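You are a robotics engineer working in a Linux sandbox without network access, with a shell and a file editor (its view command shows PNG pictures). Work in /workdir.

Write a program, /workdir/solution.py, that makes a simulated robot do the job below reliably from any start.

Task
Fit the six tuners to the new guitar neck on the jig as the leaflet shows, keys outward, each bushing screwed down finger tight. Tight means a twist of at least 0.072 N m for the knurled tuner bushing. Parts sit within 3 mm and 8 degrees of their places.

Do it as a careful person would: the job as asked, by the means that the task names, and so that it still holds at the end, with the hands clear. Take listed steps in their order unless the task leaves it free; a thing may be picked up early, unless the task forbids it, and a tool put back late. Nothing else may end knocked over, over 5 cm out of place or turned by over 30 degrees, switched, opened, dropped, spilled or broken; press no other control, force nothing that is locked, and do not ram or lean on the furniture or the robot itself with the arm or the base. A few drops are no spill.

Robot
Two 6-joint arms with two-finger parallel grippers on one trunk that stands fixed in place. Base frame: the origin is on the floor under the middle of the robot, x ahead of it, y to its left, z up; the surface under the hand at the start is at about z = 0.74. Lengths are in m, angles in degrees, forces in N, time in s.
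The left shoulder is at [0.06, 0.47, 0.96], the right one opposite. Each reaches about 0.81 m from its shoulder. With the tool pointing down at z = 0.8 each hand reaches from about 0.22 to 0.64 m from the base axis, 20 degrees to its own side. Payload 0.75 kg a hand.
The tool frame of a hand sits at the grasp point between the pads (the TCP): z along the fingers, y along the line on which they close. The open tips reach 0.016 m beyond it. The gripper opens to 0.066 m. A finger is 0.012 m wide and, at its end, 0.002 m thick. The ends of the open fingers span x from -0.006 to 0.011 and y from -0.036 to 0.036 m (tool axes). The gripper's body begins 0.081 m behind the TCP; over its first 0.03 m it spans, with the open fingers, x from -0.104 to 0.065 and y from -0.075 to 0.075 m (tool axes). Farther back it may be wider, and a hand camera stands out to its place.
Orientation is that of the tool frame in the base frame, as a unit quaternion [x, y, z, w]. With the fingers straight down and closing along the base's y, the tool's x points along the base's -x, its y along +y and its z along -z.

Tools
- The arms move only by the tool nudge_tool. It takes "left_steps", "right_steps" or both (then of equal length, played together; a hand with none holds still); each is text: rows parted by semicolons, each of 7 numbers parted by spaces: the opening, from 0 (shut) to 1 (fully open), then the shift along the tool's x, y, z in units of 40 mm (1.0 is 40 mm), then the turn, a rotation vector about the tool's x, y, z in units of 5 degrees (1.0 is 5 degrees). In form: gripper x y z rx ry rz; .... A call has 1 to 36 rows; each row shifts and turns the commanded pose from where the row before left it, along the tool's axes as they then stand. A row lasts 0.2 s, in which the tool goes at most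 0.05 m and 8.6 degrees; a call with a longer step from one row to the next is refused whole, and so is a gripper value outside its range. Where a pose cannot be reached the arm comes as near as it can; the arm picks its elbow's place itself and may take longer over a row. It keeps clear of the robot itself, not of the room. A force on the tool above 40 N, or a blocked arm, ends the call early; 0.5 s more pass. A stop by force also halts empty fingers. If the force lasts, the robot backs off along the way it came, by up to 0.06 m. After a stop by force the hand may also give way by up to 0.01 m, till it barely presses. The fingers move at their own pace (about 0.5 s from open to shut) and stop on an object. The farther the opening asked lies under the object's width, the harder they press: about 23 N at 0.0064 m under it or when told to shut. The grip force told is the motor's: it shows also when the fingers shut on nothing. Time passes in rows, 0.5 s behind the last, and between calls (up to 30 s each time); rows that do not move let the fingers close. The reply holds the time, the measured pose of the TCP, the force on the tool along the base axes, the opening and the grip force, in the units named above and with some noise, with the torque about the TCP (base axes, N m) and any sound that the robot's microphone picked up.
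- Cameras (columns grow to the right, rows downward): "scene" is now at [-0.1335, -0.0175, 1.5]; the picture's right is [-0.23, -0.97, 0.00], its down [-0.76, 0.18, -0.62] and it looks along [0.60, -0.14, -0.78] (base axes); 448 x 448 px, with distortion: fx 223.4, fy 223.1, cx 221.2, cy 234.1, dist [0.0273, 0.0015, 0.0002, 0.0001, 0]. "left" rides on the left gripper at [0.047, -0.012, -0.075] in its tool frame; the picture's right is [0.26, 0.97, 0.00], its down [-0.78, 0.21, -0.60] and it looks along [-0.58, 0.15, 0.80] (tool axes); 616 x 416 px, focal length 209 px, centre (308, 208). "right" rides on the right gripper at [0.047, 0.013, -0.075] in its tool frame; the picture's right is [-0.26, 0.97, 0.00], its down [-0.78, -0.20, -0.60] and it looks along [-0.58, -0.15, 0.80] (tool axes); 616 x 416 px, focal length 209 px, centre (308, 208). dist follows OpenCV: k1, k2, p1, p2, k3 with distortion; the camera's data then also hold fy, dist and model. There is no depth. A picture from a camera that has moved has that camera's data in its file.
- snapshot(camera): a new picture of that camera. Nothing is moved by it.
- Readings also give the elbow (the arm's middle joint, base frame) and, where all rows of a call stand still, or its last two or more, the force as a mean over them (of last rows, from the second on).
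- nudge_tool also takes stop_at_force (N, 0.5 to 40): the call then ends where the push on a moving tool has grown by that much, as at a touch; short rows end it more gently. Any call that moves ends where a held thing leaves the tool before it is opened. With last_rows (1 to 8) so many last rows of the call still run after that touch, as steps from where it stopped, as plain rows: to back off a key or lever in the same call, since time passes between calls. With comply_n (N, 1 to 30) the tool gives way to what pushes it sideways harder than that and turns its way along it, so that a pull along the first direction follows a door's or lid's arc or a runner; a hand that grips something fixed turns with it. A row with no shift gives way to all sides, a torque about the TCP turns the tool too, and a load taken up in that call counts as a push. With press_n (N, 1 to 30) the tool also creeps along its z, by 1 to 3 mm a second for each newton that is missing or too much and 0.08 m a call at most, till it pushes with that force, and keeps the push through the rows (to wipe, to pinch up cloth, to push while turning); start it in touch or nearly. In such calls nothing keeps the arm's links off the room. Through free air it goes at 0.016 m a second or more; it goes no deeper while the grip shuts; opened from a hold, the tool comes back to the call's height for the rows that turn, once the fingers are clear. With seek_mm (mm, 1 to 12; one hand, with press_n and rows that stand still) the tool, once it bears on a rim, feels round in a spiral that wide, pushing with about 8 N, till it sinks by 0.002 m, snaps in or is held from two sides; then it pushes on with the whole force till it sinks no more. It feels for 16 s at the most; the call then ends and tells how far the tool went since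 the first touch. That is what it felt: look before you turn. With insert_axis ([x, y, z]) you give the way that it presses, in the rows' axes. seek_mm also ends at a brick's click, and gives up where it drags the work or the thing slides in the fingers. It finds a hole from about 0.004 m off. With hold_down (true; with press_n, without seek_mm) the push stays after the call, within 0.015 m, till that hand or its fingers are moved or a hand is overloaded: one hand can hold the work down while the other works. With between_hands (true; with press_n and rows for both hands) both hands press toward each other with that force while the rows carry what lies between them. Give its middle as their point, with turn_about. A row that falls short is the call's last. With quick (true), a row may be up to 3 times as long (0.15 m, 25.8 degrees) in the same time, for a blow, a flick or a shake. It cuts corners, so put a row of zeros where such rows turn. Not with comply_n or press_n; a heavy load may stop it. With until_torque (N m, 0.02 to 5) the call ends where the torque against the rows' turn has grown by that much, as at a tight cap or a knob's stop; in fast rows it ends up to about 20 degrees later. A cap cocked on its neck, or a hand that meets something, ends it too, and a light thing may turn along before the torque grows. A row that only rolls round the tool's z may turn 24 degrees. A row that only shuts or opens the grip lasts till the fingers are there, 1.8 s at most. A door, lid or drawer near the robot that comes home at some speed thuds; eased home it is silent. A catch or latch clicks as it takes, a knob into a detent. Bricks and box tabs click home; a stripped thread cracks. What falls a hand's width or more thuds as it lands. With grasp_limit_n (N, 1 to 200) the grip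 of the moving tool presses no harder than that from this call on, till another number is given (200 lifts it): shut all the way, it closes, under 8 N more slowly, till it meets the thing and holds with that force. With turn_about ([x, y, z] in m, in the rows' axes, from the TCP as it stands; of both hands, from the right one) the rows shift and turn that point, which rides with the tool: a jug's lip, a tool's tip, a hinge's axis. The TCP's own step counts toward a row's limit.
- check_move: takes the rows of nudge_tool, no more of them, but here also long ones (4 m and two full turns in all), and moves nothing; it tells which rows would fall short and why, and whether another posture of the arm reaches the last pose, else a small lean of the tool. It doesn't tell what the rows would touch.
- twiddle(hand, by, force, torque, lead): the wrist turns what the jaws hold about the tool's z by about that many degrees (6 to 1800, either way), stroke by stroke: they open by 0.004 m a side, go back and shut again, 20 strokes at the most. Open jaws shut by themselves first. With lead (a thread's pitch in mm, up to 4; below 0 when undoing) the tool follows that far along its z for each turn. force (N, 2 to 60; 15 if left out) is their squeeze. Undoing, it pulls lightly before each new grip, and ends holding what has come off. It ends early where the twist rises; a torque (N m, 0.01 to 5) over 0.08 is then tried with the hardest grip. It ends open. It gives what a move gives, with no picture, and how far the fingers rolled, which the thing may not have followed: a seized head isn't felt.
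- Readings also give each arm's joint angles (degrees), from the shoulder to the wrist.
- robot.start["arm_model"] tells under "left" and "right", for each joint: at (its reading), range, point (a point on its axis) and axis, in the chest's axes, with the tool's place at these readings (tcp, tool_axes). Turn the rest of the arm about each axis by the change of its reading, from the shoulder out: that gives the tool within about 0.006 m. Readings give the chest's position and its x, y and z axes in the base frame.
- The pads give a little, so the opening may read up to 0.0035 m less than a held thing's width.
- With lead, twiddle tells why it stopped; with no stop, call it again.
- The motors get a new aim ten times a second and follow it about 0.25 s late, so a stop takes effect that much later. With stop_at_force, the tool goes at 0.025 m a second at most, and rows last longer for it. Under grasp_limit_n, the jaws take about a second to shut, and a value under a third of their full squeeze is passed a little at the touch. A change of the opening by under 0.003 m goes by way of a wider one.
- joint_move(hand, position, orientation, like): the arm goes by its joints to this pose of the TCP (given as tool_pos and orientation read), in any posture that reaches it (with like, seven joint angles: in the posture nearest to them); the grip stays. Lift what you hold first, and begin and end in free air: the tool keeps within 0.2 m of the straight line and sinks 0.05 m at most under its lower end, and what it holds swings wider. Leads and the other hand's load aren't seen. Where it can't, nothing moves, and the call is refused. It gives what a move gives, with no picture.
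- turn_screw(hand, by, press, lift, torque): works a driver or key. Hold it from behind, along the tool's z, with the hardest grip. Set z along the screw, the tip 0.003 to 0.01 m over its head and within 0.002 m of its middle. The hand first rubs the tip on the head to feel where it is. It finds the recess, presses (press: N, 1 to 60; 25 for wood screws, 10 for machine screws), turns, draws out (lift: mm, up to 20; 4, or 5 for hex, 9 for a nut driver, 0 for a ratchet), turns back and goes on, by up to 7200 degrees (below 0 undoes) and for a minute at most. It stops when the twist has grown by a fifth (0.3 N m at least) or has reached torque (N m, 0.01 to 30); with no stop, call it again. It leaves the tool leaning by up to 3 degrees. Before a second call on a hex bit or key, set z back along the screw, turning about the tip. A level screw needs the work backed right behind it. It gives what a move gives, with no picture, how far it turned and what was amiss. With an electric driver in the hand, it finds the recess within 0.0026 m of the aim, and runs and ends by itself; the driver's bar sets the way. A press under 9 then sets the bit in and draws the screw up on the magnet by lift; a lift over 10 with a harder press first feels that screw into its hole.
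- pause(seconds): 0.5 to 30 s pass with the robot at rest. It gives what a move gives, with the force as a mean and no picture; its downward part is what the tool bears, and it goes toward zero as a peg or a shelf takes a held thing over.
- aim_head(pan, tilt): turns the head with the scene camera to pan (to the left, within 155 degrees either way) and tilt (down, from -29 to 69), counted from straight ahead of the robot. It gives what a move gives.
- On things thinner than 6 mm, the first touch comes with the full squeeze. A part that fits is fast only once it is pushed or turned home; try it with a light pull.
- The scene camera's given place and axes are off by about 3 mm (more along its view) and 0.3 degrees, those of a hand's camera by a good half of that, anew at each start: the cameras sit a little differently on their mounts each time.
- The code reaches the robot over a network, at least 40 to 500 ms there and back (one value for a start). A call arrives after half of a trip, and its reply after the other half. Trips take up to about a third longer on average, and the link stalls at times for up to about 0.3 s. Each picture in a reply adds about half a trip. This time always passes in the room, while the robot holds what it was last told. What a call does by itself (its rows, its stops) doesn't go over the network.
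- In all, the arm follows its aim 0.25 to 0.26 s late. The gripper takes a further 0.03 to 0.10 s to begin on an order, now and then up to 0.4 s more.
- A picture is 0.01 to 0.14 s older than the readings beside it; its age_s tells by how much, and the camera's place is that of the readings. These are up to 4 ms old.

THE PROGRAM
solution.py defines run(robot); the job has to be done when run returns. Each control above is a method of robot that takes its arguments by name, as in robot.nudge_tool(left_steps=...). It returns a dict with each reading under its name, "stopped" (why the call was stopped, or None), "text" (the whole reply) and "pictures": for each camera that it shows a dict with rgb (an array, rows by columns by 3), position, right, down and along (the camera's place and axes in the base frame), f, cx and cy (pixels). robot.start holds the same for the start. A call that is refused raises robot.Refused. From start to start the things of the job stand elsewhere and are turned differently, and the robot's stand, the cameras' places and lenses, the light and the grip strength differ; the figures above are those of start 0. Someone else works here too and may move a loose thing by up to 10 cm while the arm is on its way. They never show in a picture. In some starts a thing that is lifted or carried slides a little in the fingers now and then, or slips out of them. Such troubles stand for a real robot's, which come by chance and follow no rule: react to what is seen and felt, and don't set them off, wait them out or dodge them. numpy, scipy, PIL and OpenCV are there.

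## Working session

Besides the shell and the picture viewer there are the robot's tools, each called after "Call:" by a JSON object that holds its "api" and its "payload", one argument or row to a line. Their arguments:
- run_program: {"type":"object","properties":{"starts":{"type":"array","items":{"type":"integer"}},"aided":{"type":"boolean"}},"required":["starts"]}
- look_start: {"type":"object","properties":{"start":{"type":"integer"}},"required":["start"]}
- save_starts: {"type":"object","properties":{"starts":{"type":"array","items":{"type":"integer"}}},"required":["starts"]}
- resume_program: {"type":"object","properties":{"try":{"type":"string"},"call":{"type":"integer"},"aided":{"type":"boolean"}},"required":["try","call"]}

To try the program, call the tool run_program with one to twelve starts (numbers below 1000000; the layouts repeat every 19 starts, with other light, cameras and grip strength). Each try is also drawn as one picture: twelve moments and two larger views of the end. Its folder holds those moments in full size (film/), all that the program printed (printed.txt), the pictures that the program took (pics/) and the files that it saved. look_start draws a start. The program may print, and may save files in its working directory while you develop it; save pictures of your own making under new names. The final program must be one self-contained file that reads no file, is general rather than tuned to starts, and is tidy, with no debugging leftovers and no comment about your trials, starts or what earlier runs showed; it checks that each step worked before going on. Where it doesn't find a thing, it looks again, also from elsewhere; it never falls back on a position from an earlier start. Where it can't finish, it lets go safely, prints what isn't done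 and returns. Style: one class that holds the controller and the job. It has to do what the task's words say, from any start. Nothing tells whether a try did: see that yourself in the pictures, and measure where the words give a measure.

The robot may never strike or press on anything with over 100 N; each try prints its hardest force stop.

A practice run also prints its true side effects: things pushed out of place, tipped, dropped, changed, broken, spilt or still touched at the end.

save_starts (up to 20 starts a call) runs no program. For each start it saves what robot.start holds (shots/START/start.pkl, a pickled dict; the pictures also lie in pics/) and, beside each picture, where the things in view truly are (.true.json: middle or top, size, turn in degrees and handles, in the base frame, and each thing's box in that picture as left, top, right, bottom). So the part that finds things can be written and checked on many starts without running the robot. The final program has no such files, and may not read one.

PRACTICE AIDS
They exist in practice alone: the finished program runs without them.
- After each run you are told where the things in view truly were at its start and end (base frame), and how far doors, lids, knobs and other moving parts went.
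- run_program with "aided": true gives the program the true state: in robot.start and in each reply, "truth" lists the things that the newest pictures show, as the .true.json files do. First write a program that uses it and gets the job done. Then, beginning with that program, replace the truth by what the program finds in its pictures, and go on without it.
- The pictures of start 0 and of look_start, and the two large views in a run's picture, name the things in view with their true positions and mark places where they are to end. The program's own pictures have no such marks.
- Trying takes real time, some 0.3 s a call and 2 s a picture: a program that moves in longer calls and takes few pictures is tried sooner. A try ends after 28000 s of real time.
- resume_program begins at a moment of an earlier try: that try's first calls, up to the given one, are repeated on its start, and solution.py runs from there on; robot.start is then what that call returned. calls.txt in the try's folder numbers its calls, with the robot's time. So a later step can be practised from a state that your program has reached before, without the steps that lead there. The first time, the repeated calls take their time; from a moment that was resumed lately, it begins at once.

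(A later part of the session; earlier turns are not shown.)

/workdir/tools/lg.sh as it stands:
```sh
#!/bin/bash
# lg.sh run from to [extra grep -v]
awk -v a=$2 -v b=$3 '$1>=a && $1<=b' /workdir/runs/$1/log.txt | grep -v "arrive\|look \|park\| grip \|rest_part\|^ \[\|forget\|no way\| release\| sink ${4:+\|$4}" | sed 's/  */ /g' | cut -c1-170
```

```bash
cd /workdir; cat src/b_shapes.py
```

```text
# ---------------------------------------------------------------- shapes

TABLETOP, WOOD, FELT, BLUE, BLACK, ROSEWOOD, PEARL, HOLE, CORK, STEEL, CREAM, BRASS, FINGER = range(13)

# Colours against the grey table: log of red to green, of blue to green, and of brightness.
COLOURS = {TABLETOP: (0, 0, 0), WOOD: (0.2, -0.38, 0.3), FELT: (-0.51, -0.26, -0.32),
           BLUE: (-0.3, 0.45, -0.4), BLACK: (0.13, -0.15, -1.35), ROSEWOOD: (0.22, -0.12, -0.46),
           PEARL: (0.03, -0.08, 0.7), HOLE: (0.2, -0.15, -1.6), CORK: (0.28, -0.45, 0.1)}

# The blend of red, green and blue that falls at the outer edge of a material; where it is
# zero, any change of colour counts.
CONTRAST = np.zeros((13, 3))
CONTRAST[[WOOD, FELT, BLUE]] = (1.4, 0, -1.4), (-1, 0.3, 0), (-1, -0.3, 0.5)
CONTRAST[[BLACK, HOLE, FINGER]] = -0.4
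CONTRAST[PEARL] = 0.4


def ring(radius, corners=16):
    angles = np.arange(corners) * 2 * np.pi / corners
    return radius * np.c_[np.cos(angles), np.sin(angles)]


def oblong(x0, x1, y0, y1):
    (x0, x1), (y0, y1) = sorted((x0, x1)), sorted((y0, y1))
    return np.array([(x0, y0), (x1, y0), (x1, y1), (x0, y1)], float)


def rounded(length, width, radius):
    centres = oblong(-1, 1, -1, 1)[[2, 3, 0, 1]] * [length / 2 - radius, width / 2 - radius]
    arc = ring(radius, 12)
    return np.vstack([centre + arc[np.arange(3 * k, 3 * k + 4) % 12] for k, centre in enumerate(centres)])


def block(outline, low, high, stuff, spacing=2, top=None, pose=np.eye(4), edges="top side foot"):
    """A convex block over an outline (in mm), with points along the edges that can be tracked."""
    count = len(outline)
    lower = np.c_[outline, np.full(count, low)] * MM
    upper = np.c_[outline if top is None else top, np.full(count, high)] * MM
    sides = unit(np.cross(np.roll(lower, -1, 0) - lower, upper - lower))
    samples = [np.zeros((0, 12))]
    for k in range(count):
        after = (k + 1) % count
        for kind, start, end, other in (("top", upper[k], upper[after], UP),
                                        ("foot", lower[k], lower[after], -UP),
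                                        ("side", lower[k], upper[k], sides[k - 1])):
            if kind in edges:
                number = max(1, round(distance(start, end) / (spacing * MM)))
                points = start + ((np.arange(number) + 0.5) / number)[:, None] * (end - start)
                samples.append(np.c_[points, np.tile(np.r_[unit(end - start), sides[k], other], (number, 1))])
    samples = np.vstack(samples).reshape(-1, 4, 3) @ pose[:3, :3].T
    samples[:, 0] += pose[:3, 3]
    normals = np.vstack([sides, UP, -UP]) @ pose[:3, :3].T
    offsets = np.r_[(sides * lower).sum(1), high * MM, -low * MM] + normals @ pose[:3, 3]
    return Record(samples=samples, normals=normals, offsets=offsets, stuff=stuff,
                  corners=carry(pose, np.vstack([lower, upper])), flat=high - low < 0.2)


def patch(outline, height, stuff, spacing=2):
    """A mark that lies flat on a surface."""
    return block(outline, height - 0.05, height + 0.05, stuff, spacing, edges="top")


def shape(*blocks):
    samples = np.vstack([b.samples for b in blocks])
    solid = [b for b in blocks if not b.flat]
    return Record(blocks=solid, patches=[b for b in blocks if b.flat],
                  points=samples[:, 0], tangents=samples[:, 1], faces=samples[:, 2:],
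                  stuff=np.concatenate([np.full(len(b.samples), b.stuff) for b in blocks]),
                  flat=np.concatenate([np.full(len(b.samples), b.flat) for b in blocks]),
                  normals=np.vstack([b.normals for b in solid]),
                  offsets=np.concatenate([b.offsets for b in solid]),
                  firsts=np.cumsum([0] + [len(b.offsets) for b in solid[:-1]]),
                  corners=np.vstack([b.corners for b in solid]), outlines={})


def cast(body, eye, points):
    """Where the rays from an eye through points first meet a shape (1 is at the point), and on what."""
    rates = (points - eye) @ body.normals.T
    ways = (body.offsets - body.normals @ eye) / np.where(rates == 0, 1e-12, rates)
    enter = np.maximum.reduceat(np.where(rates < 0, ways, -np.inf), body.firsts, axis=1)
    leave = np.minimum.reduceat(np.where(rates < 0, np.inf, ways), body.firsts, axis=1)
    enter = np.where((enter < leave) & (enter > 0), enter, np.inf)
    first = enter.min(1)
    stuff = np.array([b.stuff for b in body.blocks])[enter.argmin(1)]
    return first, np.where(np.isfinite(first), stuff, TABLETOP)


def outline(body, eye):
    """The edge points of a shape that show from an eye (all in the shape's frame)."""
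    sight = eye - body.points
    facing = (body.faces * sight[:, None]).sum(2) > 0
    rim = facing[:, 0] != facing[:, 1]
    sharp = (body.faces[:, 0] * body.faces[:, 1]).sum(1) < 0.6
    index = np.flatnonzero(np.where(body.flat, facing[:, 1], rim | (facing.all(1) & sharp)))
    first = cast(body, eye, body.points[index])[0]
    index = index[(1 - first) * np.linalg.norm(sight[index], axis=1) < 0.3 * MM]
    points, stuff, flat = body.points[index], body.stuff[index], body.flat[index]
    outward = unit(np.cross(body.tangents[index], sight[index]))
    away = np.where(flat[:, None], body.faces[index, 0], body.faces[index].sum(1))
    outward *= np.sign((outward * away).sum(1))[:, None]
    border = flat | (cast(body, eye, points + 0.4 * MM * outward)[1] != stuff)
    edges = Record(points=points, tangents=body.tangents[index], outward=outward, stuff=stuff, border=border)
    return some(edges, border | (stuff != FINGER))


def some(edges, chosen):
    return Record(**{name: values[chosen] for name, values in vars(edges).items()})


# The jig's frame lies on the table under its middle, with y toward the pockets.
JIG_TOP, POCKET_WALL = 21, 3.4
POCKETS = [(side * 24, 257 - 42 * row) for side in (1, -1) for row in range(3)]


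def jig_shape():
    blocks = [block(oblong(-49.3, 49.3, -314.3, 314.3), 0, JIG_TOP, WOOD, 6, edges="top")]
    for x, y in POCKETS:
        out = np.sign(x)
        walls = [oblong(-13.5, 13.5, end * 11.5, end * 14.5) for end in (-1, 1)]
        walls += [oblong(out * 10.5, out * 13.5, end * 5.6, end * 11.5) for end in (-1, 1)]
        walls += [oblong(-out * 10.5, -out * 13.5, -11.5, 11.5)]
        blocks += [block(wall + (x, y), JIG_TOP, JIG_TOP + POCKET_WALL, BLUE, 3, edges="top foot") for wall in walls]
    blocks += [block(oblong(side * 28.5, side * 40.5, -306, -266), JIG_TOP, 37, CORK, edges="") for side in (-1, 1)]
    return shape(*blocks, block(oblong(-28.5, 28.5, -306, -266), JIG_TOP, 27, CORK, edges=""))


BOARD_TOP = 12
PEGS = lattice((-105, -64), (-52, 0, 52))


def board_shape():
    return shape(block(oblong(-135, 135, -90, 90), 0, BOARD_TOP, WOOD, edges=""),
                 patch(oblong(-129.7, 129.7, -84.7, 84.7), BOARD_TOP, FELT, 4),
                 *[block(ring(3, 8) + peg, BOARD_TOP, BOARD_TOP + 6, WOOD, edges="") for peg in PEGS])


# The neck's frame lies between the two holes nearest its tip, level with its back.
NECK_REST, HEAD_TOP, FRETBOARD_TOP = 27, 18.8, 25


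def neck_shape():
    half = np.array([(21.4, -126.8), (36.9, -103.8), (41, 33.4), (30, 41.7)])
    frets = -132 - 630 * (1 - 2 ** (-np.arange(22) / 12))
    blocks = [block(np.vstack([half, (0, 47.6), half[::-1] * (-1, 1)]), 4, HEAD_TOP, BLACK, 4, edges="top"),
              block([(27.7, -588), (21.4, -132), (-21.4, -132), (-27.7, -588)], 0, FRETBOARD_TOP, ROSEWOOD, 6, edges="top"),
              block(oblong(-21.4, 21.4, -132, -126.8), 4, 26.5, PEARL, 4, edges="top"),
              patch(np.array([(5.6, 27), (0, 37), (-5.6, 27), (0, 17)]), HEAD_TOP, PEARL)]
    blocks += [patch(ring(5.1, 10) + (x, y - POCKETS[0][1]), HEAD_TOP, HOLE, 4) for x, y in POCKETS]
    blocks += [patch(oblong(-18, 18, y - 0.9, y + 0.9), FRETBOARD_TOP, PEARL, 12) for y in frets[1:]]
    blocks += [patch(ring(3.3, 8) + (0, frets[k - 1:k + 1].mean()), FRETBOARD_TOP, PEARL, 4) for k in (3, 5, 7, 9, 15, 17, 19)]
    return shape(*blocks)


# A tuner stands on the middle of its housing, with x toward the key and z up the post.
HOUSING_TOP, POST_TOP = 11, 40.6


def tuner_shape():
    along_key = frame([[0, 0, 1], [1, 0, 0], [0, 1, 0]], [0, 0, 6 * MM])
    return shape(block(rounded(19.6, 21.7, 3.5), 0.6, HOUSING_TOP, STEEL, 2.5),
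                 block(ring(4.1, 12), HOUSING_TOP, 17, STEEL, 3, edges="side"),
                 block(ring(2.5, 12), 17, POST_TOP, STEEL, 2.5, edges="top side"),
                 block(ring(1.3, 8), 10, 23, STEEL, 3, pose=along_key, edges="side"),
                 block(rounded(13.8, 18.7, 5.4) + (30, 0), 4.8, 7.6, CREAM, 2.5, edges="top foot"))


# A bushing stands on the end of its sleeve, with z toward its knurled head.
SLEEVE_TOP, BUSHING_TOP = 8.2, 15


def bushing_shape():
    return shape(block(ring(4.1), 0, SLEEVE_TOP, BRASS, edges="foot side"),
                 block(ring(8, 24), SLEEVE_TOP, SLEEVE_TOP + 1, BRASS, edges="foot"),
                 block(ring(7.4, 24), SLEEVE_TOP + 1, BUSHING_TOP, BRASS, edges="top side"),
                 patch(ring(3, 12), BUSHING_TOP, HOLE),
                 block(ring(3.1, 12), -0.05, 0.05, HOLE, edges="top", pose=frame(about(0, np.pi))))


def finger_shape(opening):
    """Both fingers in the tool's frame, at an opening in metres."""
    blocks = []
    for side in (-1, 1):
        def section(x0, x1, inner, outer):
            return oblong(x0, x1, side * (opening / MM / 2 + inner), side * (opening / MM / 2 + outer))
        middle, shoulder = section(-18.3, 17.7, 4.8, 22.1), section(-25, 26, 4.8, 27)
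        blocks += [block(middle, -30, 16.25, FINGER, 1.5, section(-1.4, 8.5, 0.07, 1.5), edges="top side"),
                   block(shoulder, -46, -30, FINGER, top=middle, edges=""),
                   block(shoulder, -66, -46, FINGER, edges=""),
                   block(section(-20, 20, 4.8, 28), -81, -66, FINGER, edges="")]
    return shape(*blocks)


def gripper_shape(hand):
    """A hand behind its fingers, in the tool's frame."""
    side = -12.5 if hand == "left" else 12.5
    return shape(block(oblong(-25, 26, -75, 75), -105, -81, FINGER, 8),
                 block(oblong(33, 66, side - 16, side + 16), -97, -61, FINGER, 6),
                 block(oblong(-104, 35, -36, 36), -145, -99, FINGER, 8),
                 block(oblong(-40, 40, -40, 40), -230, -145, FINGER, 12))


def skin(body, spacing):
    """Points all over the blocks of a shape."""
    points = []
    for item in body.blocks:
        corners = item.corners.reshape(2, 2, 2, 3)
        corners = np.stack([corners[:, 0], corners[:, 1, ::-1]], 1)
        counts = [2 + int(np.linalg.norm(np.diff(corners, axis=k), axis=-1).max() / spacing) for k in range(3)]
        shares = lattice(*[np.linspace(0, 1, count) for count in counts])
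        shares = shares[((shares == 0) | (shares == 1)).any(1)]
        points.append(np.einsum("ni,nj,nk,ijkp->np", *np.stack([1 - shares.T, shares.T], -1), corners))
    return np.vstack(points)


GRIPPERS = {hand: gripper_shape(hand) for hand in HANDS}
OPEN_FINGERS = finger_shape(FULL_OPENING)
BEAM_EDGE, BEAM_GAP = (0.15, 0.83), 35 * MM


def beam_gap(hand, tools):
    """How far an open hand stays from the beam across the robot's front, at poses as they read."""
    points = carry(tools, np.vstack([GRIPPERS[hand].corners, OPEN_FINGERS.corners]))
    return np.hypot(*np.maximum(points[..., ::2] - BEAM_EDGE, 0).T).min(0)


def backed(tools):
    """Tool poses drawn back along the fingers and raised."""
    return shifted(tools, 25 * MM * (UP - tools[..., :3, 2]))


def arm_blocks(hand, tool, joints):
    """Blocks that enclose an arm, and the pose in which they are given."""
    points = carry(inverse(tool), forward(hand, joints)[1][1:4])
    cube = lattice(*[(-0.04, 0.04)] * 3)
    return GRIPPERS[hand].blocks + OPEN_FINGERS.blocks + [Record(corners=np.vstack([a + cube, b + cube])) for a, b in zip(points, points[1:])], tool


SHAPES = dict(jig=jig_shape(), board=board_shape(), neck=neck_shape(), tuner=tuner_shape(), bushing=bushing_shape())
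SHAPES["head"] = shape(*SHAPES["bushing"].blocks[1:])
SHAPES["post"] = shape(block(ring(2.5, 12), POST_TOP - 8, POST_TOP, STEEL))
SHAPES["stand"] = shape(*[block(oblong(-44, 44, *ends), -NECK_REST, top, WOOD, edges="")
                          for ends, top in (((-565, -20), -14), ((-565, -480), 5), ((-120, -20), 5))])
SHAPES["leaflet"] = shape(*[block(oblong(126 + 10 * k, 400, -200, 400), 0, 30 + 35 * k, PEARL, edges="") for k in range(7)])
LANDMARKS = ("jig", "board", "neck")


MIDDLE = dict(tuner=np.array([13, 0, 8]) * MM, bushing=np.array([0, 0, 9]) * MM)

# Where the fingers pinch each kind of part, and how thick it is there.
PINCH_POINT = dict(tuner=np.array([0, 0, 28 * MM]), bushing=np.array([0, 0, 11.8 * MM]))
PINCH_WIDTH = dict(tuner=4.8 * MM, bushing=14.2 * MM, neck=44.5 * MM)
GRIP_MARGIN = 14 * MM

# Points on the pads that can take a part, as far aside of and behind the fingertip, with their costs.
PAD_POINTS = dict(tuner=[(0, 7.5, 0), (2.4, 2.8, 0.6), (-2.4, 2.8, 0.6)],
                  bushing=[(0, 3.6, 0), (2.4, 2.8, 0.3), (-2.4, 2.8, 0.3), (3.8, 1.5, 1.2), (-3.8, 1.5, 1.2)])
NECK_BALANCE, NECK_ENDS = np.array([0, -290, 15]) * MM, np.array([(0, 0, 0), (0, -560, 0)]) * MM

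# Each kind of part is fitted to a landmark, at a height in its frame.
SEAT_BASE = dict(tuner=("jig", (0, 0, JIG_TOP)), bushing=("neck", (0, -POCKETS[0][1], HEAD_TOP - SLEEVE_TOP)))
RIM_HEIGHT = dict(tuner=POCKET_WALL * MM, bushing=22.6 * MM)
PLUNGE = dict(tuner=5.5 * MM, bushing=8.5 * MM)
ENTRY = dict(tuner=1.6 * MM, bushing=3.3 * MM)
CAPTURE = dict(tuner=0.8 * MM, bushing=1.8 * MM)
AIMING_ERROR = dict(tuner=np.array([0.7, 0.55]) * MM, bushing=np.array([1.7, 0.9]) * MM)
DEPTH_BLUR = dict(tuner=0.8 * MM, bushing=2.5 * MM)
RELEASE_HEIGHT = dict(tuner=0, bushing=7 * MM)
SEAT_SLACK = dict(tuner=2 * MM, bushing=12 * MM)
SEAT_PLAY = dict(tuner=(1, (0.6, 0.6, 1.5), (3, 3, 3)), post=(0, (0.8, 0.8, 0.3), (0, 0, 0)), head=(2, (0.7, 0.7, 3), (0.5, 0.5, 0)))
STOP_ROOM = dict(tuner=36 * MM, bushing=22 * MM)
UNSEEN = dict(tuner=12, bushing=2)
GRAZING = dict(tuner=0, bushing=0.15 / DEG)
AIM = dict(tuner=0.4 * MM, bushing=0.6 * MM)
THREAD_LENGTH, THREAD_TURN, SPARE_TURN = 3 * MM, 1080 * DEG, 150 * DEG

SEARCH_GRID = lattice(np.arange(-0.272, 0.16, 0.0015), np.arange(-0.33, 0.75, 0.0015), [0]).reshape(288, -1, 3)
MAP_CORNER, MAP_SIZE = np.array([0, -0.85]), (1000, 1700)


def cells(points):
    """The cells of the terrain's map that lie under points."""
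    indices = np.clip(((points[..., :2] - MAP_CORNER) / MM).astype(np.int32), 0, np.int32(MAP_SIZE) - 1)
    return indices[..., 0], indices[..., 1]


def clearance(kind, poses, heights):
    """How far a part is over a map of heights, for one pose or many."""
    corners = carry(poses, SHAPES[kind].corners)
    return (corners[..., 2] - heights[cells(corners)]).min(-1)


def misplacement(kind, pose, heights):
    """What it takes off a pose's fit that the part would float or sink into things."""
    return max(abs(clearance(kind, pose, heights)) - 3 * MM, 0) / 0.1


def cores(kind, pose):
    """The middles of the blocks of which a part is made."""
    return carry(pose, [item.corners.mean(0) for item in SHAPES[kind].blocks])


def aiming_spots(kind, sight):
    """Shifts by which the aim at a seat may be off, more along the line of sight than across it, and their chances."""
    draws, along = lattice(*[np.linspace(-2.5, 2.5, 17)] * 2), unit(sight * (1, 1, 0))
    return (draws * AIMING_ERROR[kind]) @ [along, np.cross(UP, along)], (1 + (draws ** 2).sum(1) / 5) ** -3.5


def capture(kind, spots, landing):
    """How likely a part goes in from where it lands, if its seat is at these spots."""
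    return np.exp(-(distance(spots[..., :2], landing[..., :2]) / CAPTURE[kind]) ** 4)


def askew(pose):
    """How far a part's axis is from the vertical, be it upright or upside down."""
    return np.minimum(tilt(pose), np.pi - tilt(pose))


def levelled(kind, pose, heights):
    """A nearly level pose of a part, set flat on the surface that lies nearest to its foot."""
    pose = swung(pose, np.cross(pose[:3, 2], UP * np.sign(pose[2, 2])), carry(pose, SHAPES[kind].corners.mean(0)))
    corners = carry(pose, SHAPES[kind].corners)
    drops = heights[cells(corners)] - corners[:, 2].min()
    return shifted(pose, drops[abs(drops).argmin()] * UP)


@cache
def hand_points(hand, opening):
    """Points on a hand that must stay clear of things, and by how much."""
    fingers = skin(finger_shape(opening), 5 * MM)
    fingers = fingers[(fingers[:, 2] > -25 * MM) | (abs(fingers[:, 0]) > 17 * MM)]
    points = np.vstack([fingers[(fingers[:, 2] > -25 * MM) | (np.arange(len(fingers)) % 3 == 0)], GRIPPERS[hand].points])
    return points, np.clip((FINGERTIP[2] - points[:, 2]) / 15, 0, 4 * MM)


def pinch(kind, heading, lean, aside, depth):
    """Tool poses in a part's frame that lay a point of the pads on its pinch point."""
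    pad_point = FINGERTIP + np.stack([aside, 0 * aside, -depth], -1) * MM
    return frame(leaning(heading, lean), PINCH_POINT[kind]) @ frame(origin=-pad_point)


def grasp_set(kind):
    """Tool poses in a part's frame, as grasps by their turns about the part's axis, and their costs."""
    leans = np.array([10, 20, 28, 35, 41, 46, 51, 56, 66, 78, 90, 102, 114, 124, 129, 134, 140, 160])
    lean, index, heading = lattice(np.r_[0, leans, -leans] * DEG, np.arange(len(PAD_POINTS[kind])), np.arange(24) * 15 * DEG).T
    aside, depth, costs = np.array(PAD_POINTS[kind])[index.astype(int)].T
    poses = pinch(kind, heading, lean, aside, depth)
    if kind == "bushing":
        return Record(poses=poses.reshape(-1, 24, 4, 4), costs=costs[::24])
    tips = hand_points("left", PINCH_WIDTH[kind] + GRIP_MARGIN)[0], hand_points("left", PINCH_WIDTH[kind])[0]
    tips = np.vstack([points[points[:, 2] > -25 * MM] for points in tips])
    tuner = shape(*[SHAPES[kind].blocks[k] for k in (0, 1, 4)])
    free = [np.maximum.reduceat(carry(pose, tips) @ tuner.normals.T - tuner.offsets, tuner.firsts, axis=1).min() > 0.7 * MM
            for pose in poses]
    return Record(poses=poses[free, None], costs=costs[free])


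def grounded(kind, poses):
    """Poses of a part, moved so that its lowest point and its middle lie over the origin."""
    corners = carry(poses, SHAPES[kind].corners)
    return shifted(poses, -np.concatenate([corners.mean(-2)[..., :2], corners.min(-2)[..., 2:]], -1))


GRASPS = {kind: grasp_set(kind) for kind in PINCH_POINT}
```

```bash
cd /workdir; grep -h "COMPLAIN" runs/024_start85/log.txt | head -30; tools/lg.sh 024_start85 858 950 | head -90
```

```text
 850 1576 3874  COMPLAIN a bushing does not sit in its place
 858 1623 3954  COMPLAIN a bushing is not where it was
 938 1772 4259  COMPLAIN a bushing does not sit in its place
1184 2566 5301  COMPLAIN no bushing is within reach
1462 3478 6535  COMPLAIN no bushing is within reach
1685 4200 7489  COMPLAIN no bushing is within reach
1910 4974 8440  COMPLAIN no bushing is within reach
2148 5773 9438  COMPLAIN no bushing is within reach
2487 6765 10777  COMPLAIN a bushing does not sit in its place
2732 7600 11796  COMPLAIN no bushing is within reach
2969 8410 12801  COMPLAIN no bushing is within reach
3218 9281 13891  COMPLAIN no bushing is within reach
3902 11428 17267  COMPLAIN no bushing is within reach
4131 12203 18418  COMPLAIN no bushing is within reach
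4360 12971 19465  COMPLAIN no bushing is within reach
4632 13890 20675  COMPLAIN no bushing is within reach
4890 14791 21735  COMPLAIN no bushing is within reach
5147 15620 22726  COMPLAIN no bushing is within reach
5406 16477 23830  COMPLAIN no bushing is within reach
5690 17452 25082  COMPLAIN no bushing is within reach
5907 18184 25963  COMPLAIN no bushing is within reach
6128 18932 26832  COMPLAIN no bushing is within reach
6386 19808 27839  COMPLAIN no bushing is within reach
 858 1623 3954 lose bushing@[389 405 748]/94
 858 1623 3954 MISHAP sight a bushing is not where it was
 858 1623 3954 COMPLAIN a bushing is not where it was
 858 1623 3954 CHECKPOINT 858 cpu 354 rss 317 -
 858 1623 3954 fit_one bushing 4
 860 1628 3961 inspect [385.3 414. 747. ]
 864 1637 3977 recognise [view183 view184] tuner [385.3 414. 747. ] -> [[393 411 772]/77 0.4669] 
 864 1637 3978 recognise [view183 view184] bushing [385.3 414. 747. ] -> [[391 405 749]/87 0.6821] 
 864 1637 3978 route bushing@[391 405 749]/93 [570 89 786]/180 -> leg(left n1 c5.4 [559 89 807]/51) 0.1s
 864 1637 4001 route bushing@[391 405 749]/93 [570 89 786]/180 -> leg(left n2 c5.3 [485 534 761]/0) 17.8s
 864 1637 4001 pick bushing@[391 405 749]/93 leg(left n2 c5.3 [485 534 761]/0) [570 89 786]/180
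 866 1666 4029 sight left bushing@[391 406 748]/93 -> 0.0008213 [391 406 748]/87 truth [0.384, 0.411, 0.747] yaw 45.0 tilt 90 z [0.739, 0.756]
 875 1676 4043 measure_grip left view186 2 -> 0.822 pinch [ 2.9 0.1 12.9] axis [99.9 -1.3 -2.9]
 875 1676 4056 route bushing@[391 406 748]/93 [570 89 786]/180 left -> leg(left n2 c3.2 [484 534 759]/2) 12.9s
 875 1676 4056 set_down left leg(left n2 c3.2 [484 534 759]/2)
 877 1692 4082 measure_grip left view187 1.5 -> 0.7973 pinch [ 2.9 0.1 12.9] axis [99.9 -0.2 -3.5]
 882 1698 4091 route bushing@[487 525 746]/90 [570 89 786]/180 -> leg(left n1 c2.8 [561 89 808]/46) 0.1s
 882 1698 4091 pick bushing@[487 525 746]/90 leg(left n1 c2.8 [561 89 808]/46) [570 89 786]/180
 884 1706 4100 sight left bushing@[486 525 747]/91 -> 0.0008009 [486 525 747]/89 truth [0.479, 0.531, 0.747] yaw 44.0 tilt 90 z [0.739, 0.756]
 893 1716 4115 measure_grip left view189 2 -> 0.8335 pinch [ 1. 0.3 14.6] axis [-72. -0.1 -69.4]
 893 1716 4115 route bushing@[486 525 747]/91 [570 89 786]/180 left -> leg(left n1 c0.1 [560 89 808]/46) 0.1s
 893 1716 4115 insert left [560 89 808]/46 4
 895 1722 4129 measure_grip left view190 1 -> 0.8448 pinch [ 1. 0.3 14.7] axis [-70.5 -0.5 -70.9]
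 896 1722 4132 measure_grip left view191 1 -> 0.8403 pinch [ 1. 0.3 14.7] axis [-70.5 -0.5 -70.9]
 902 1729 4147 measure_grip left view192 1 -> 0.8846 pinch [ 1.1 0.4 14.7] axis [-70.5 -1.2 -70.9]
 904 1730 4154 measure_grip left view193 1 -> 0.8595 pinch [ 1. 0.3 14.7] axis [-70.2 -0.3 -71.3]
 905 1730 4157 measure_grip left view194 1 -> 0.8962 pinch [ 1.1 0.2 14.6] axis [-70. -0.1 -71.5]
 909 1735 4167 measure_grip left view195 1 -> 0.8757 pinch [ 1.1 0.3 14.6] axis [-70.2 -1.1 -71.2]
 911 1737 4174 measure_grip left view196 1 -> 0.8498 pinch [ 1.1 0.2 14.6] axis [-70.2 -0.2 -71.2]
 912 1737 4177 measure_grip left view197 1 -> 0.8883 pinch [ 1.1 0.3 14.6] axis [-70.3 -0.3 -71.2]
 916 1741 4187 measure_grip left view198 1 -> 0.8707 pinch [ 1.1 0.3 14.6] axis [-70.5 -0.7 -70.9]
 918 1743 4194 measure_grip left view199 1 -> 0.8094 pinch [ 1.1 0.3 14.6] axis [-70.7 -0.6 -70.8]
 919 1743 4197 measure_grip left view200 1 -> 0.8444 pinch [ 1.1 0.3 14.6] axis [-70.7 -1. -70.7]
 925 1749 4210 measure_grip left view201 1 -> 0.847 pinch [ 1.1 0.3 14.6] axis [-69.9 -0.3 -71.5]
 925 1749 4210 push_home left 4
 929 1754 4228 ! nudge_tool stopped in row 1 (left hand): the force on the tool passed its limit at 40 N (the readings are from after the stop); the commanded pose is now
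 932 1758 4238 seated bushing@[569 86 788]/2 view202 -> None fit 0.42 (-0.0 2.4 -5.8 | -0.2 0.2 -0.0) truth [0.549, 0.07, 0.768] yaw -41.0 tilt 90 z [0.758, 0.779]
 936 1766 4249 seated bushing@[569 86 788]/2 view203 -> None fit 0.27 (0.9 -2.0 2.7 | 0.1 -0.0 0.0) truth [0.549, 0.07, 0.768] yaw -41.0 tilt 90 z [0.758, 0.779]
 938 1772 4259 seated bushing@[569 86 788]/2 view204 -> None fit 0.27 (1.1 0.8 3.4 | -0.0 0.0 -0.0) truth [0.549, 0.07, 0.768] yaw -41.0 tilt 90 z [0.758, 0.779]
 938 1772 4259 lose bushing@[569 86 788]/2
 938 1772 4259 MISHAP insert a bushing does not sit in its place
 938 1772 4259 COMPLAIN a bushing does not sit in its place
 938 1772 4259 CHECKPOINT 938 cpu 405 rss 317 jig [0.595, -0.127, 0.759] yaw -90.0
 938 1772 4259 fit_one bushing 4
 940 1780 4269 inspect [710.7 122.5 747. ]
 944 1790 4287 recognise [view206 view207] tuner [710.7 122.5 747. ] -> [[708 115 776]/56 0.3729] 
 944 1790 4289 recognise [view206 view207] bushing [710.7 122.5 747. ] -> [[713 115 752]/171 0.3698] 
 944 1790 4289 inspect [619.4 169.1 794.2]
 948 1808 4315 recognise [view208 view209] tuner [619.4 169.1 794.2] -> [[607 165 810]/124 0.3759] 
 948 1808 4316 recognise [view208 view209] bushing [619.4 169.1 794.2] -> [[619 168 792]/97 0.3355] 
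 948 1808 4316 inspect [634.5 175.2 768. ]
```

View /workdir/runs/024_start85/film.png

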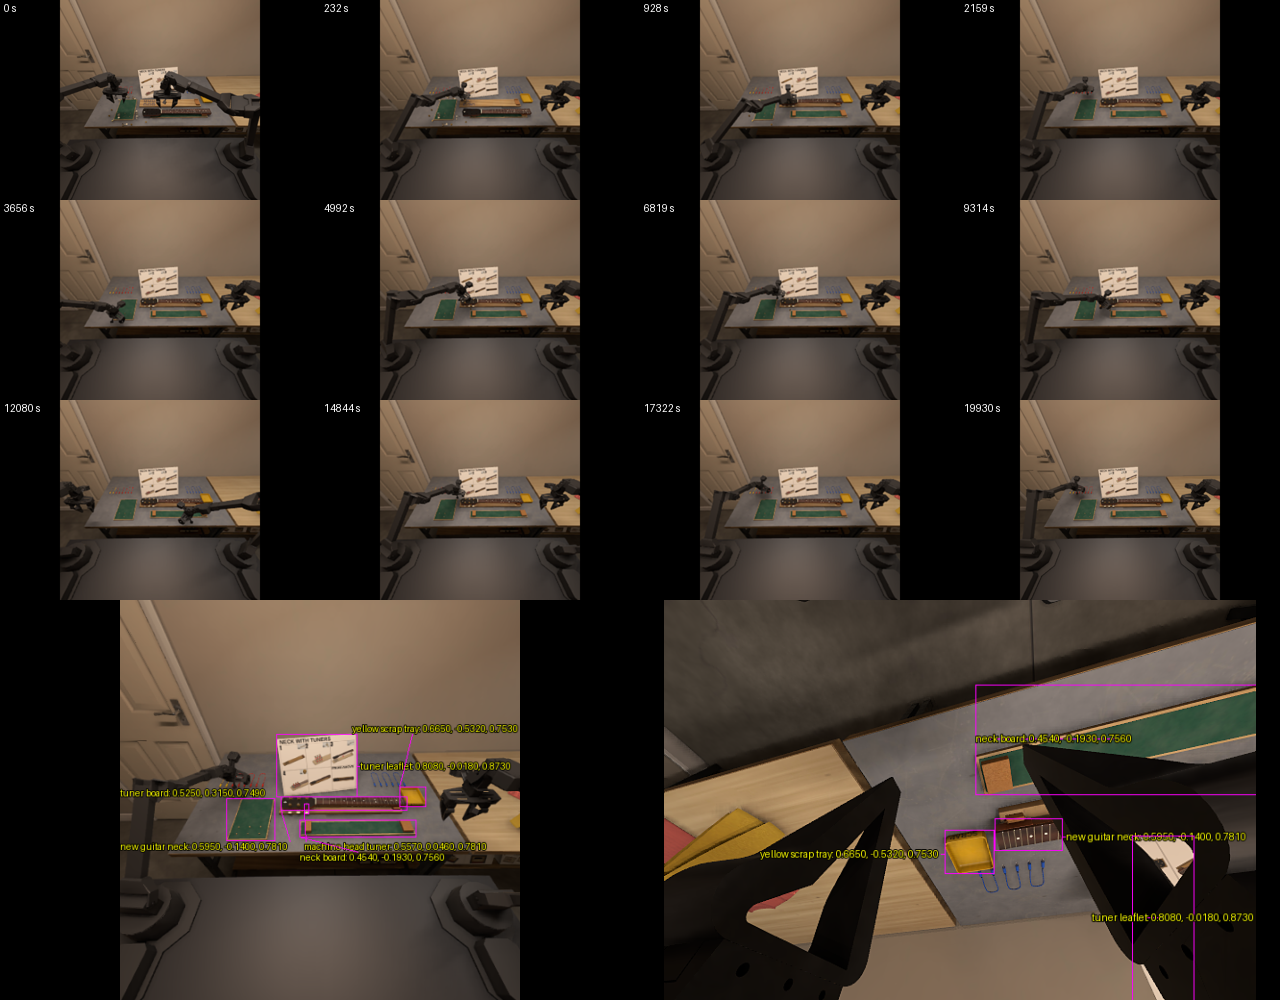

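```bash
cd /workdir; awk '$1>=919 && $1<=932' runs/024_start85/log.txt | sed 's/  */ /g' | cut -c1-420; cat dev/forces.py; cd dev; python forces.py 024_start85 895 932
```

```text
 919 1743 4197 look 200 left j0.38 n0.79 b0.99 0.2s
 919 1743 4197 measure_grip left view200 1 -> 0.8444 pinch [ 1.1 0.3 14.6] axis [-70.7 -1. -70.7]
 921 1746 4201 arrive left [559 89 828]/45 -> None (0.6 -0.3 -0.4 | -0.3 -0.1 0.2)
 923 1748 4205 arrive left [559 89 828]/45 -> None (-0.2 -0.1 0.1 | 0.1 -0.1 -0.0)
 923 1748 4205 sink left 0.01216
 925 1749 4210 look 201 left j0.44 n0.81 b0.99 0.3s
 925 1749 4210 measure_grip left view201 1 -> 0.847 pinch [ 1.1 0.3 14.6] axis [-69.9 -0.3 -71.5]
 925 1749 4210 push_home left 4
 925 1749 4210 sink left 0.006587
 926 1751 4215 sink left 0.006079
 927 1752 4219 sink left 0.00586
 928 1753 4223 release left
 929 1754 4228 ! nudge_tool stopped in row 1 (left hand): the force on the tool passed its limit at 40 N (the readings are from after the stop); the commanded pose is now the measured one
 929 1754 4228 grip left 0.0285 -> False width 27.9 force 0.0
 931 1758 4235 grip left 0.066 -> True width 66.3 force 0.1
 932 1758 4238 look 202 left f0.95 j0.36 n0.78 b0.99 0.4s
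 932 1758 4238 seated bushing@[569 86 788]/2 view202 -> None fit 0.42 (-0.0 2.4 -5.8 | -0.2 0.2 -0.0) truth [0.549, 0.07, 0.768] yaw -41.0 tilt 90 z [0.758, 0.779]
import pickle,sys,numpy as np
np.set_printoptions(precision=1,suppress=True,linewidth=200)
D=pickle.load(open('/workdir/runs/%s/views.pkl'%sys.argv[1],'rb'))
for c,n,k,r in D['replies']:
    if int(sys.argv[2])<=c<=int(sys.argv[3]):
        h='left' if 'left_steps' in k or k.get('hand')=='left' else 'right'
        print(c,n[:5],h[0],np.array(r[h+'_tool_pos'])*1000,'F',np.array(r[h+'_force']),'J',np.array(r[h+'_joint angles'])[[0,1,3,4,5,6]],'w%.1f'%(r[h+'_width']*1000),(r['stopped'] or '')[:30])
897 joint l [558.9  92.4 837.5] F [-2.9  3.6 -3.7] J [ 45.4  45.   74.3 -49.7  36.2  78.8] w14.0 
898 joint l [556.7  91.9 825.5] F [ 1.3 -1.8  3.5] J [ 45.7  46.2  74.6 -51.4  35.6  80.8] w14.0 
899 joint l [558.1  92.7 831.7] F [ 0.8  0.2 -8.4] J [ 45.5  45.7  74.1 -49.8  36.4  79.1] w14.0 
900 joint l [557.9  92.3 826.7] F [ 3.  -2.6  4. ] J [ 45.5  46.2  74.2 -50.4  35.8  80. ] w14.0 
901 joint l [558.9  91.1 821.7] F [-3.8  3.4  9.7] J [ 45.6  46.9  74.3 -52.4  35.2  81.9] w14.0 
903 nudge l [558.7  91.6 830.1] F [10.  -9.8 -8. ] J [ 45.6  45.9  74.2 -50.9  35.9  80.1] w14.0 
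906 joint l [557.6  93.1 831.5] F [ 0.8  0.2 -7.9] J [ 45.4  45.6  74.1 -49.2  36.5  78.1] w14.0 
907 joint l [557.   92.4 827. ] F [ 2.  -2.   4.8] J [ 45.4  46.1  74.2 -49.7  36.   78.9] w14.0 
908 joint l [558.2  91.8 821.6] F [-4.1  3.   9.9] J [ 45.5  46.8  74.3 -51.6  35.3  80.7] w14.0 
910 nudge l [557.6  92.5 830.3] F [ 2.  -1.  -7.3] J [ 45.5  45.8  74.1 -49.7  36.3  78.3] w14.0 
913 joint l [557.4  93.2 832.4] F [ 0.2  0.2 -8.1] J [ 45.5  45.6  74.1 -49.3  36.6  78.3] w14.0 
914 joint l [556.   92.3 826.7] F [ 2.6 -1.8  4.1] J [ 45.6  46.   74.5 -50.1  36.   79.5] w14.0 
915 joint l [556.6  91.2 821.5] F [-4.9  3.1 10.3] J [ 45.7  46.7  74.5 -52.   35.4  81.3] w14.0 
917 nudge l [555.6  92.1 830.8] F [ 5.6 -5.2 -8.5] J [ 45.7  45.5  74.7 -50.3  36.2  79.1] w14.0 
920 joint l [558.3  92.8 835.2] F [ 6.3 -7.7 -6.2] J [ 45.5  45.2  74.7 -50.6  36.   79.9] w14.0 
921 joint l [556.7  92.5 826.2] F [ 2.6 -2.5  4.4] J [ 45.6  45.9  75.1 -51.9  35.2  81.7] w14.0 
922 joint l [556.4  93.5 832.2] F [ 0.4 -0.7 -8.4] J [ 45.6  45.3  74.9 -50.5  36.1  79.5] w14.0 
923 joint l [556.   92.7 826.7] F [-0.9 -0.9  4.1] J [ 45.7  45.8  75.2 -51.9  35.5  81.3] w14.0 
924 joint l [554.   92.4 813.9] F [-3.9  3.8  5.4] J [ 45.8  47.2  75.2 -52.9  35.   82.6] w14.0 
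926 joint l [555.   91.9 813.2] F [-8.9  8.2 12.1] J [ 45.9  47.4  75.2 -53.9  34.9  83.8] w14.0 
927 joint l [555.6  90.5 812.8] F [-11.8   8.1  16.1] J [ 46.   47.5  75.2 -55.   34.6  84.6] w14.0 
928 joint l [556.   89.5 808.9] F [-12.4  10.6  17.5] J [ 46.1  48.1  75.1 -56.   34.2  85.7] w14.5 
929 nudge l [555.5  89.5 803.3] F [-0.7  0.3 -0.4] J [ 46.1  48.7  75.  -56.5  33.8  86. ] w27.9 stopped in row 1 (left hand): 
930 nudge l [554.2  89.7 831.9] F [ 6.4 -5.8 -7.2] J [ 46.   45.3  75.2 -51.8  35.7  81. ] w29.0 
931 nudge l [554.   89.6 831.8] F [ 1.5 -1.2 -0.6] J [ 46.   45.3  75.2 -51.7  35.7  81. ] w66.3 
```

```bash
cd /workdir; tools/lg.sh 024_start85 781 850 | cut -c1-160 | tail -42; cat dev/ins.py
```

```text
 782 1496 3675 sight left bushing@[657 414 743]/70 -> 0.002358 [657 414 743]/110 truth [0.655, 0.421, 0.747] yaw 173.0 tilt 69 z [0.734, 0.759]
 791 1506 3691 measure_grip left view156 2 -> 0.8332 pinch [ 2.9 0.2 14.7] axis [-64.8 -0.4 -76.2]
 791 1506 3691 route bushing@[657 414 743]/70 [570 89 786]/180 left -> leg(left n1 c-0.1 [562 91 810]/40) 0.1s
 791 1506 3691 insert left [562 91 810]/40 4
 793 1512 3703 measure_grip left view157 1 -> 0.8736 pinch [ 2.9 0.3 14.7] axis [-63.9 -0.6 -76.9]
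 794 1512 3706 measure_grip left view158 1 -> 0.8632 pinch [ 2.8 0.3 14.7] axis [-63.8 -0.6 -77. ]
 800 1519 3720 measure_grip left view159 1 -> 0.8427 pinch [ 2.8 0.1 14.7] axis [-63.4 0.3 -77.3]
 802 1520 3727 measure_grip left view160 1 -> 0.8591 pinch [ 2.9 0.2 14.7] axis [-64. -0.1 -76.9]
 803 1520 3729 measure_grip left view161 1 -> 0.8701 pinch [ 2.9 0.3 14.7] axis [-63.9 -0.4 -77. ]
 807 1525 3739 measure_grip left view162 1 -> 0.8418 pinch [ 2.9 0.2 14.7] axis [-64.3 -0.2 -76.6]
 809 1527 3746 measure_grip left view163 1 -> 0.8592 pinch [ 2.9 0.3 14.7] axis [-64. -0.4 -76.8]
 810 1527 3749 measure_grip left view164 1 -> 0.8658 pinch [ 2.9 0.3 14.7] axis [-64. -0.5 -76.8]
 816 1533 3762 measure_grip left view165 1 -> 0.8326 pinch [ 2.8 0.2 14.7] axis [-64.1 -0.2 -76.7]
 818 1535 3770 measure_grip left view166 1 -> 0.844 pinch [ 2.9 0.3 14.7] axis [-64.2 -0.5 -76.7]
 819 1535 3773 measure_grip left view167 1 -> 0.8805 pinch [ 2.9 0.3 14.7] axis [-64.4 -0.8 -76.5]
 823 1540 3783 measure_grip left view168 1 -> 0.87 pinch [ 2.9 0.2 14.7] axis [-64.4 -0.2 -76.5]
 825 1541 3790 measure_grip left view169 1 -> 0.878 pinch [ 2.9 0.3 14.7] axis [-64.4 -0.7 -76.5]
 826 1541 3794 measure_grip left view170 1 -> 0.8644 pinch [ 2.9 0.3 14.7] axis [-64.4 -0.7 -76.5]
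 830 1546 3804 measure_grip left view171 1 -> 0.8474 pinch [ 2.9 0.2 14.7] axis [-64.1 -0.2 -76.8]
 832 1548 3811 measure_grip left view172 1 -> 0.8568 pinch [ 2.9 0.3 14.7] axis [-64.2 -0.7 -76.6]
 833 1548 3815 measure_grip left view173 1 -> 0.8491 pinch [ 2.8 0.2 14.7] axis [-63.8 -0.3 -77. ]
 839 1554 3828 measure_grip left view174 1 -> 0.7858 pinch [ 2.7 0.2 14.6] axis [-62. -0.1 -78.5]
 839 1554 3828 push_home left 4
 846 1563 3854 seated bushing@[569 84 790]/3 view175 -> None fit 0.26 (0.5 0.2 2.4 | -0.1 0.0 -0.0) truth [0.57, 0.13, 0.786] yaw 161.0 tilt 0 z [0.779, 0.794]
 848 1569 3864 seated bushing@[569 84 790]/3 view176 -> None fit 0.24 (0.5 -1.6 2.8 | 0.1 0.1 -0.0) truth [0.57, 0.13, 0.786] yaw 161.0 tilt 0 z [0.779, 0.794]
 850 1576 3874 seated bushing@[569 84 790]/3 view177 -> None fit 0.27 (0.1 -0.5 3.4 | 0.1 -0.1 0.0) truth [0.57, 0.13, 0.786] yaw 161.0 tilt 0 z [0.779, 0.794]
 850 1576 3874 lose bushing@[569 84 790]/3
 850 1576 3874 MISHAP insert a bushing does not sit in its place
 850 1576 3874 COMPLAIN a bushing does not sit in its place
 850 1576 3874 CHECKPOINT 850 cpu 326 rss 317 jig [0.595, -0.127, 0.759] yaw -90.0
 850 1576 3874 fit_one bushing 4
import sys; sys.path.insert(0,'/workdir/dev')
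from util import *
run,a,b=sys.argv[1],int(sys.argv[2]),int(sys.argv[3])
D=pickle.load(open('/workdir/runs/%s/views.pkl'%run,'rb'))
for v in D['views']:
    if a<=v['number']<=b and v.get('held'):
        k,p,s=v['parts'][v['held'][0]]
        T=[t for t in v['truth'] if KIND.get(t['name'])==k]
        if not T: continue
        t=min(T,key=lambda t:distance(t['centre'],p[:3,3]))
        seats=[v['marks']['jig']@frame(about(2,np.pi*(x<0)),np.array([x,y,21+18*(k=='bushing')])*MM) for x,y in POCKETS]
        seat=min(seats,key=lambda q:distance(q[:3,3],p[:3,3]))
        U=[u for u in v['truth'] if KIND.get(u['name'])=='tuner']; u=min(U,key=lambda u:distance(tpose(u)[:3,3],seat[:3,3])) if U else None
        rel=(tpose(t)[:3,3]-tpose(u)[:3,3])/MM if u and k=='bushing' else ''
        g=inverse(v['tool'])@p
        print(v['number'],fmt(step_to(spun_like(seat,p) if k=='bushing' else seat,p)),t['centre'],t['tilt'],t['foot_top_z'],'true rel',rel,'w%.1f'%(v['width']/MM),'pinch',(carry(g,PINCH_POINT[k])/MM).round(1),{k[0]:round(a,2) for k,a in v['agreement'].items()})
```

```bash
cd /workdir/dev; python ins.py 024_start85 157 202 | cut -c1-190;  python forces.py 024_start85 836 846; tools=1; ../tools/lg.sh 024_start85 839 846 | head -5 >/dev/null; awk '$1>=837 && $1<=846' ../runs/024_start85/log.txt | sed 's/  */ /g' | cut -c1-200
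```

```text
158 (-2.1 -1.7 32.4 mm | -0.13 -0.64 -0.00 deg) [0.564, 0.086, 0.82] 1 [0.812, 0.827] true rel [-5.5 -2.  51. ] w14.0 pinch [ 2.2  0.7 14.7] {'j': 0.27, 'n': 0.8, 'b': 0.98}
159 (1.6 -1.7 20.5 mm | -0.64 -0.85 -0.00 deg) [0.568, 0.087, 0.809] 1 [0.801, 0.816] true rel [-2.5 -1.  40. ] w14.0 pinch [ 2.8  0.4 15.3] {'j': 0.31, 'n': 0.79, 'b': 0.98}
161 (1.3 -0.2 29.4 mm | 0.28 -0.24 0.00 deg) [0.568, 0.087, 0.819] 1 [0.811, 0.826] true rel [-2.5 -1.  50. ] w14.0 pinch [ 3.4  0.8 15.8] {'j': 0.26, 'n': 0.82, 'b': 0.99}
162 (1.5 -0.5 20.6 mm | 0.07 -0.35 -0.00 deg) [0.568, 0.088, 0.809] 1 [0.801, 0.816] true rel [-2.5  0.  40. ] w14.0 pinch [ 2.5  0.6 15.3] {'j': 0.31, 'n': 0.79, 'b': 0.98}
164 (1.6 0.6 28.3 mm | 0.68 -0.21 0.00 deg) [0.568, 0.088, 0.818] 1 [0.81, 0.825] true rel [-2.5  0.  49. ] w14.0 pinch [ 3.8  0.7 15.8] {'j': 0.26, 'n': 0.79, 'b': 0.99}
165 (0.8 -0.9 20.7 mm | -0.06 -0.59 -0.00 deg) [0.567, 0.087, 0.809] 1 [0.801, 0.816] true rel [-3.5 -1.  40. ] w14.0 pinch [ 2.8  0.5 15.1] {'j': 0.33, 'n': 0.8, 'b': 0.98}
167 (0.8 0.9 29.3 mm | 0.77 -0.18 0.00 deg) [0.567, 0.089, 0.819] 1 [0.811, 0.826] true rel [-3.5  1.  50. ] w14.0 pinch [ 3.8  0.6 15.9] {'j': 0.3, 'n': 0.81, 'b': 0.98}
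168 (0.3 0.0 20.5 mm | -0.09 -0.37 -0.00 deg) [0.566, 0.088, 0.809] 1 [0.801, 0.816] true rel [-4.5  0.  40. ] w14.0 pinch [ 2.7  0.6 15.3] {'j': 0.31, 'n': 0.77, 'b': 0.98}
170 (-0.1 2.0 30.3 mm | 0.42 -0.25 0.00 deg) [0.566, 0.089, 0.819] 1 [0.811, 0.827] true rel [-4.5  1.  50. ] w14.0 pinch [ 3.   1.3 15.7] {'j': 0.28, 'n': 0.82, 'b': 0.98}
171 (0.1 -0.5 21.0 mm | -0.41 -0.64 -0.00 deg) [0.566, 0.088, 0.809] 1 [0.801, 0.816] true rel [-4.5  0.  40. ] w14.0 pinch [ 2.5  0.6 14.9] {'j': 0.32, 'n': 0.79, 'b': 0.98}
173 (-0.1 -0.9 26.8 mm | -0.32 -0.46 -0.00 deg) [0.566, 0.087, 0.817] 1 [0.809, 0.824] true rel [-4.5 -1.  48. ] w14.0 pinch [ 4.1  0.9 16.2] {'j': 0.33, 'n': 0.78, 'b': 0.98}
174 (-3.8 -1.4 13.8 mm | -0.17 -1.15 -0.00 deg) [0.562, 0.087, 0.801] 0 [0.794, 0.809] true rel [-8.5 -1.  33. ] w66.1 pinch [ 2.3  0.6 14.8] {'j': 0.4, 'n': 0.79, 'b': 0.98}
186 (-177.0 273.9 -9.6 mm | -64.57 -64.09 -0.00 deg) [0.386, 0.41, 0.772] 90 [0.762, 0.781] true rel [-184.481  280.707    1.   ] w13.9 pinch [ 3.2 -0.3 14.3] {'b': 0.98}
187 (-80.0 395.9 -19.0 mm | -64.71 -62.20 -0.00 deg) [0.482, 0.532, 0.761] 89 [0.752, 0.77] true rel [-88.481 402.707  -9.   ] w66.0 pinch [ 2.9  0.5 12.9] {'b': 0.99}
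189 (-82.2 393.0 -9.4 mm | -65.98 -62.58 -0.00 deg) [0.479, 0.53, 0.771] 90 [0.762, 0.78] true rel [-91.481 400.707   1.   ] w14.0 pinch [ 1.8 -0.7 14.9] {'b': 1.0}
191 (-2.8 -1.9 33.1 mm | -0.03 -1.02 -0.00 deg) [0.563, 0.086, 0.821] 1 [0.813, 0.828] true rel [-7.5 -2.  52. ] w14.0 pinch [ 0.6  0.3 14.8] {'j': 0.38, 'n': 0.78, 'b': 0.99}
192 (2.1 -1.0 21.4 mm | 0.23 -0.53 -0.00 deg) [0.568, 0.086, 0.809] 1 [0.801, 0.816] true rel [-2.5 -1.  40. ] w14.0 pinch [ 0.5  0.9 14.8] {'j': 0.41, 'n': 0.8, 'b': 0.98}
194 (1.6 -0.9 29.6 mm | -0.29 -0.69 -0.00 deg) [0.567, 0.086, 0.818] 0 [0.81, 0.825] true rel [-3.5 -2.  49. ] w14.0 pinch [ 1.   0.5 15.6] {'j': 0.38, 'n': 0.79, 'b': 0.99}
195 (1.2 -0.2 21.1 mm | 0.55 -0.35 0.00 deg) [0.567, 0.087, 0.809] 0 [0.801, 0.816] true rel [-3.5  0.  40. ] w14.0 pinch [ 1.   1.  14.9] {'j': 0.38, 'n': 0.79, 'b': 0.98}
197 (0.4 0.4 29.4 mm | 0.50 0.14 0.00 deg) [0.566, 0.087, 0.818] 0 [0.811, 0.826] true rel [-4.5 -1.  50. ] w14.0 pinch [ 1.7  0.8 16. ] {'j': 0.36, 'n': 0.76, 'b': 0.99}
198 (-0.5 -0.8 21.0 mm | 0.34 -0.13 0.00 deg) [0.566, 0.086, 0.809] 0 [0.801, 0.816] true rel [-4.5 -1.  40. ] w14.0 pinch [ 1.   0.8 15.1] {'j': 0.36, 'n': 0.79, 'b': 0.98}
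200 (-1.8 0.2 29.9 mm | 0.81 0.35 0.00 deg) [0.564, 0.087, 0.818] 0 [0.81, 0.826] true rel [-6.5 -1.  49. ] w14.0 pinch [ 1.1  0.8 15.4] {'j': 0.38, 'n': 0.79, 'b': 0.99}
201 (-3.1 0.1 13.3 mm | 0.22 -0.38 -0.00 deg) [0.563, 0.088, 0.801] 0 [0.793, 0.808] true rel [-7.5  0.  32. ] w66.3 pinch [ 0.9  0.3 15. ] {'j': 0.44, 'n': 0.81, 'b': 0.99}
836 joint l [558.6  94.9 836.2] F [ 0.8  0.  -8.1] J [ 42.2  43.1  76.2 -34.9  30.   55.8] w14.0 
837 joint l [558.2  94.  831.3] F [ 2.7 -2.5  4.2] J [ 42.3  43.6  76.2 -35.5  29.4  56.5] w14.0 
838 joint l [556.2  91.7 818.7] F [ 2.3 -2.6  4.5] J [ 42.6  44.9  76.4 -37.2  28.2  58.5] w14.0 
840 joint l [557.4  90.8 817.5] F [-2.5  1.4  9.3] J [ 42.6  45.1  76.5 -38.3  27.6  59.3] w14.0 
841 joint l [558.5  89.7 817. ] F [-6.7  3.8 13.8] J [ 42.6  45.3  76.5 -39.3  27.1  60.4] w14.0 
842 joint l [559.2  88.7 815.2] F [-9.1  8.3 17. ] J [ 42.7  45.6  76.5 -40.4  26.5  61.1] w14.1 
843 nudge l [558.9  88.5 815.4] F [-1.8  0.7 -0.3] J [ 42.7  45.6  76.5 -40.   26.5  60.9] w28.0 
844 nudge l [559.2  87.5 847.5] F [ 8.9 -8.  -8.1] J [ 42.6  42.2  76.3 -36.   28.8  56.4] w28.0 
845 nudge l [559.2  87.7 848.7] F [ 13.6 -12.4  -5.2] J [ 42.6  42.   76.3 -36.   28.9  56.4] w66.1 
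 837 1553 3824 arrive left [561 91 830]/40 -> None (-0.2 0.2 0.2 | 0.1 0.1 0.2)
 837 1553 3824 sink left 0.01221
 839 1554 3828 look 174 left j0.40 n0.79 b0.98 0.3s
 839 1554 3828 measure_grip left view174 1 -> 0.7858 pinch [ 2.7 0.2 14.6] axis [-62. -0.1 -78.5]
 839 1554 3828 push_home left 4
 839 1554 3828 sink left 0.007
 840 1556 3833 sink left 0.006179
 841 1557 3836 sink left 0.005761
 842 1558 3841 release left
 843 1560 3847 grip left 0.0281 -> True width 28.0 force 0.1
 845 1563 3852 grip left 0.066 -> True width 66.1 force 0.1
 846 1563 3854 look 175 left f0.94 j0.32 n0.83 b0.98 0.3s
 846 1563 3854 seated bushing@[569 84 790]/3 view175 -> None fit 0.26 (0.5 0.2 2.4 | -0.1 0.0 -0.0) truth [0.57, 0.13, 0.786] yaw 161.0 tilt 0 z [0.779, 0.794]
```

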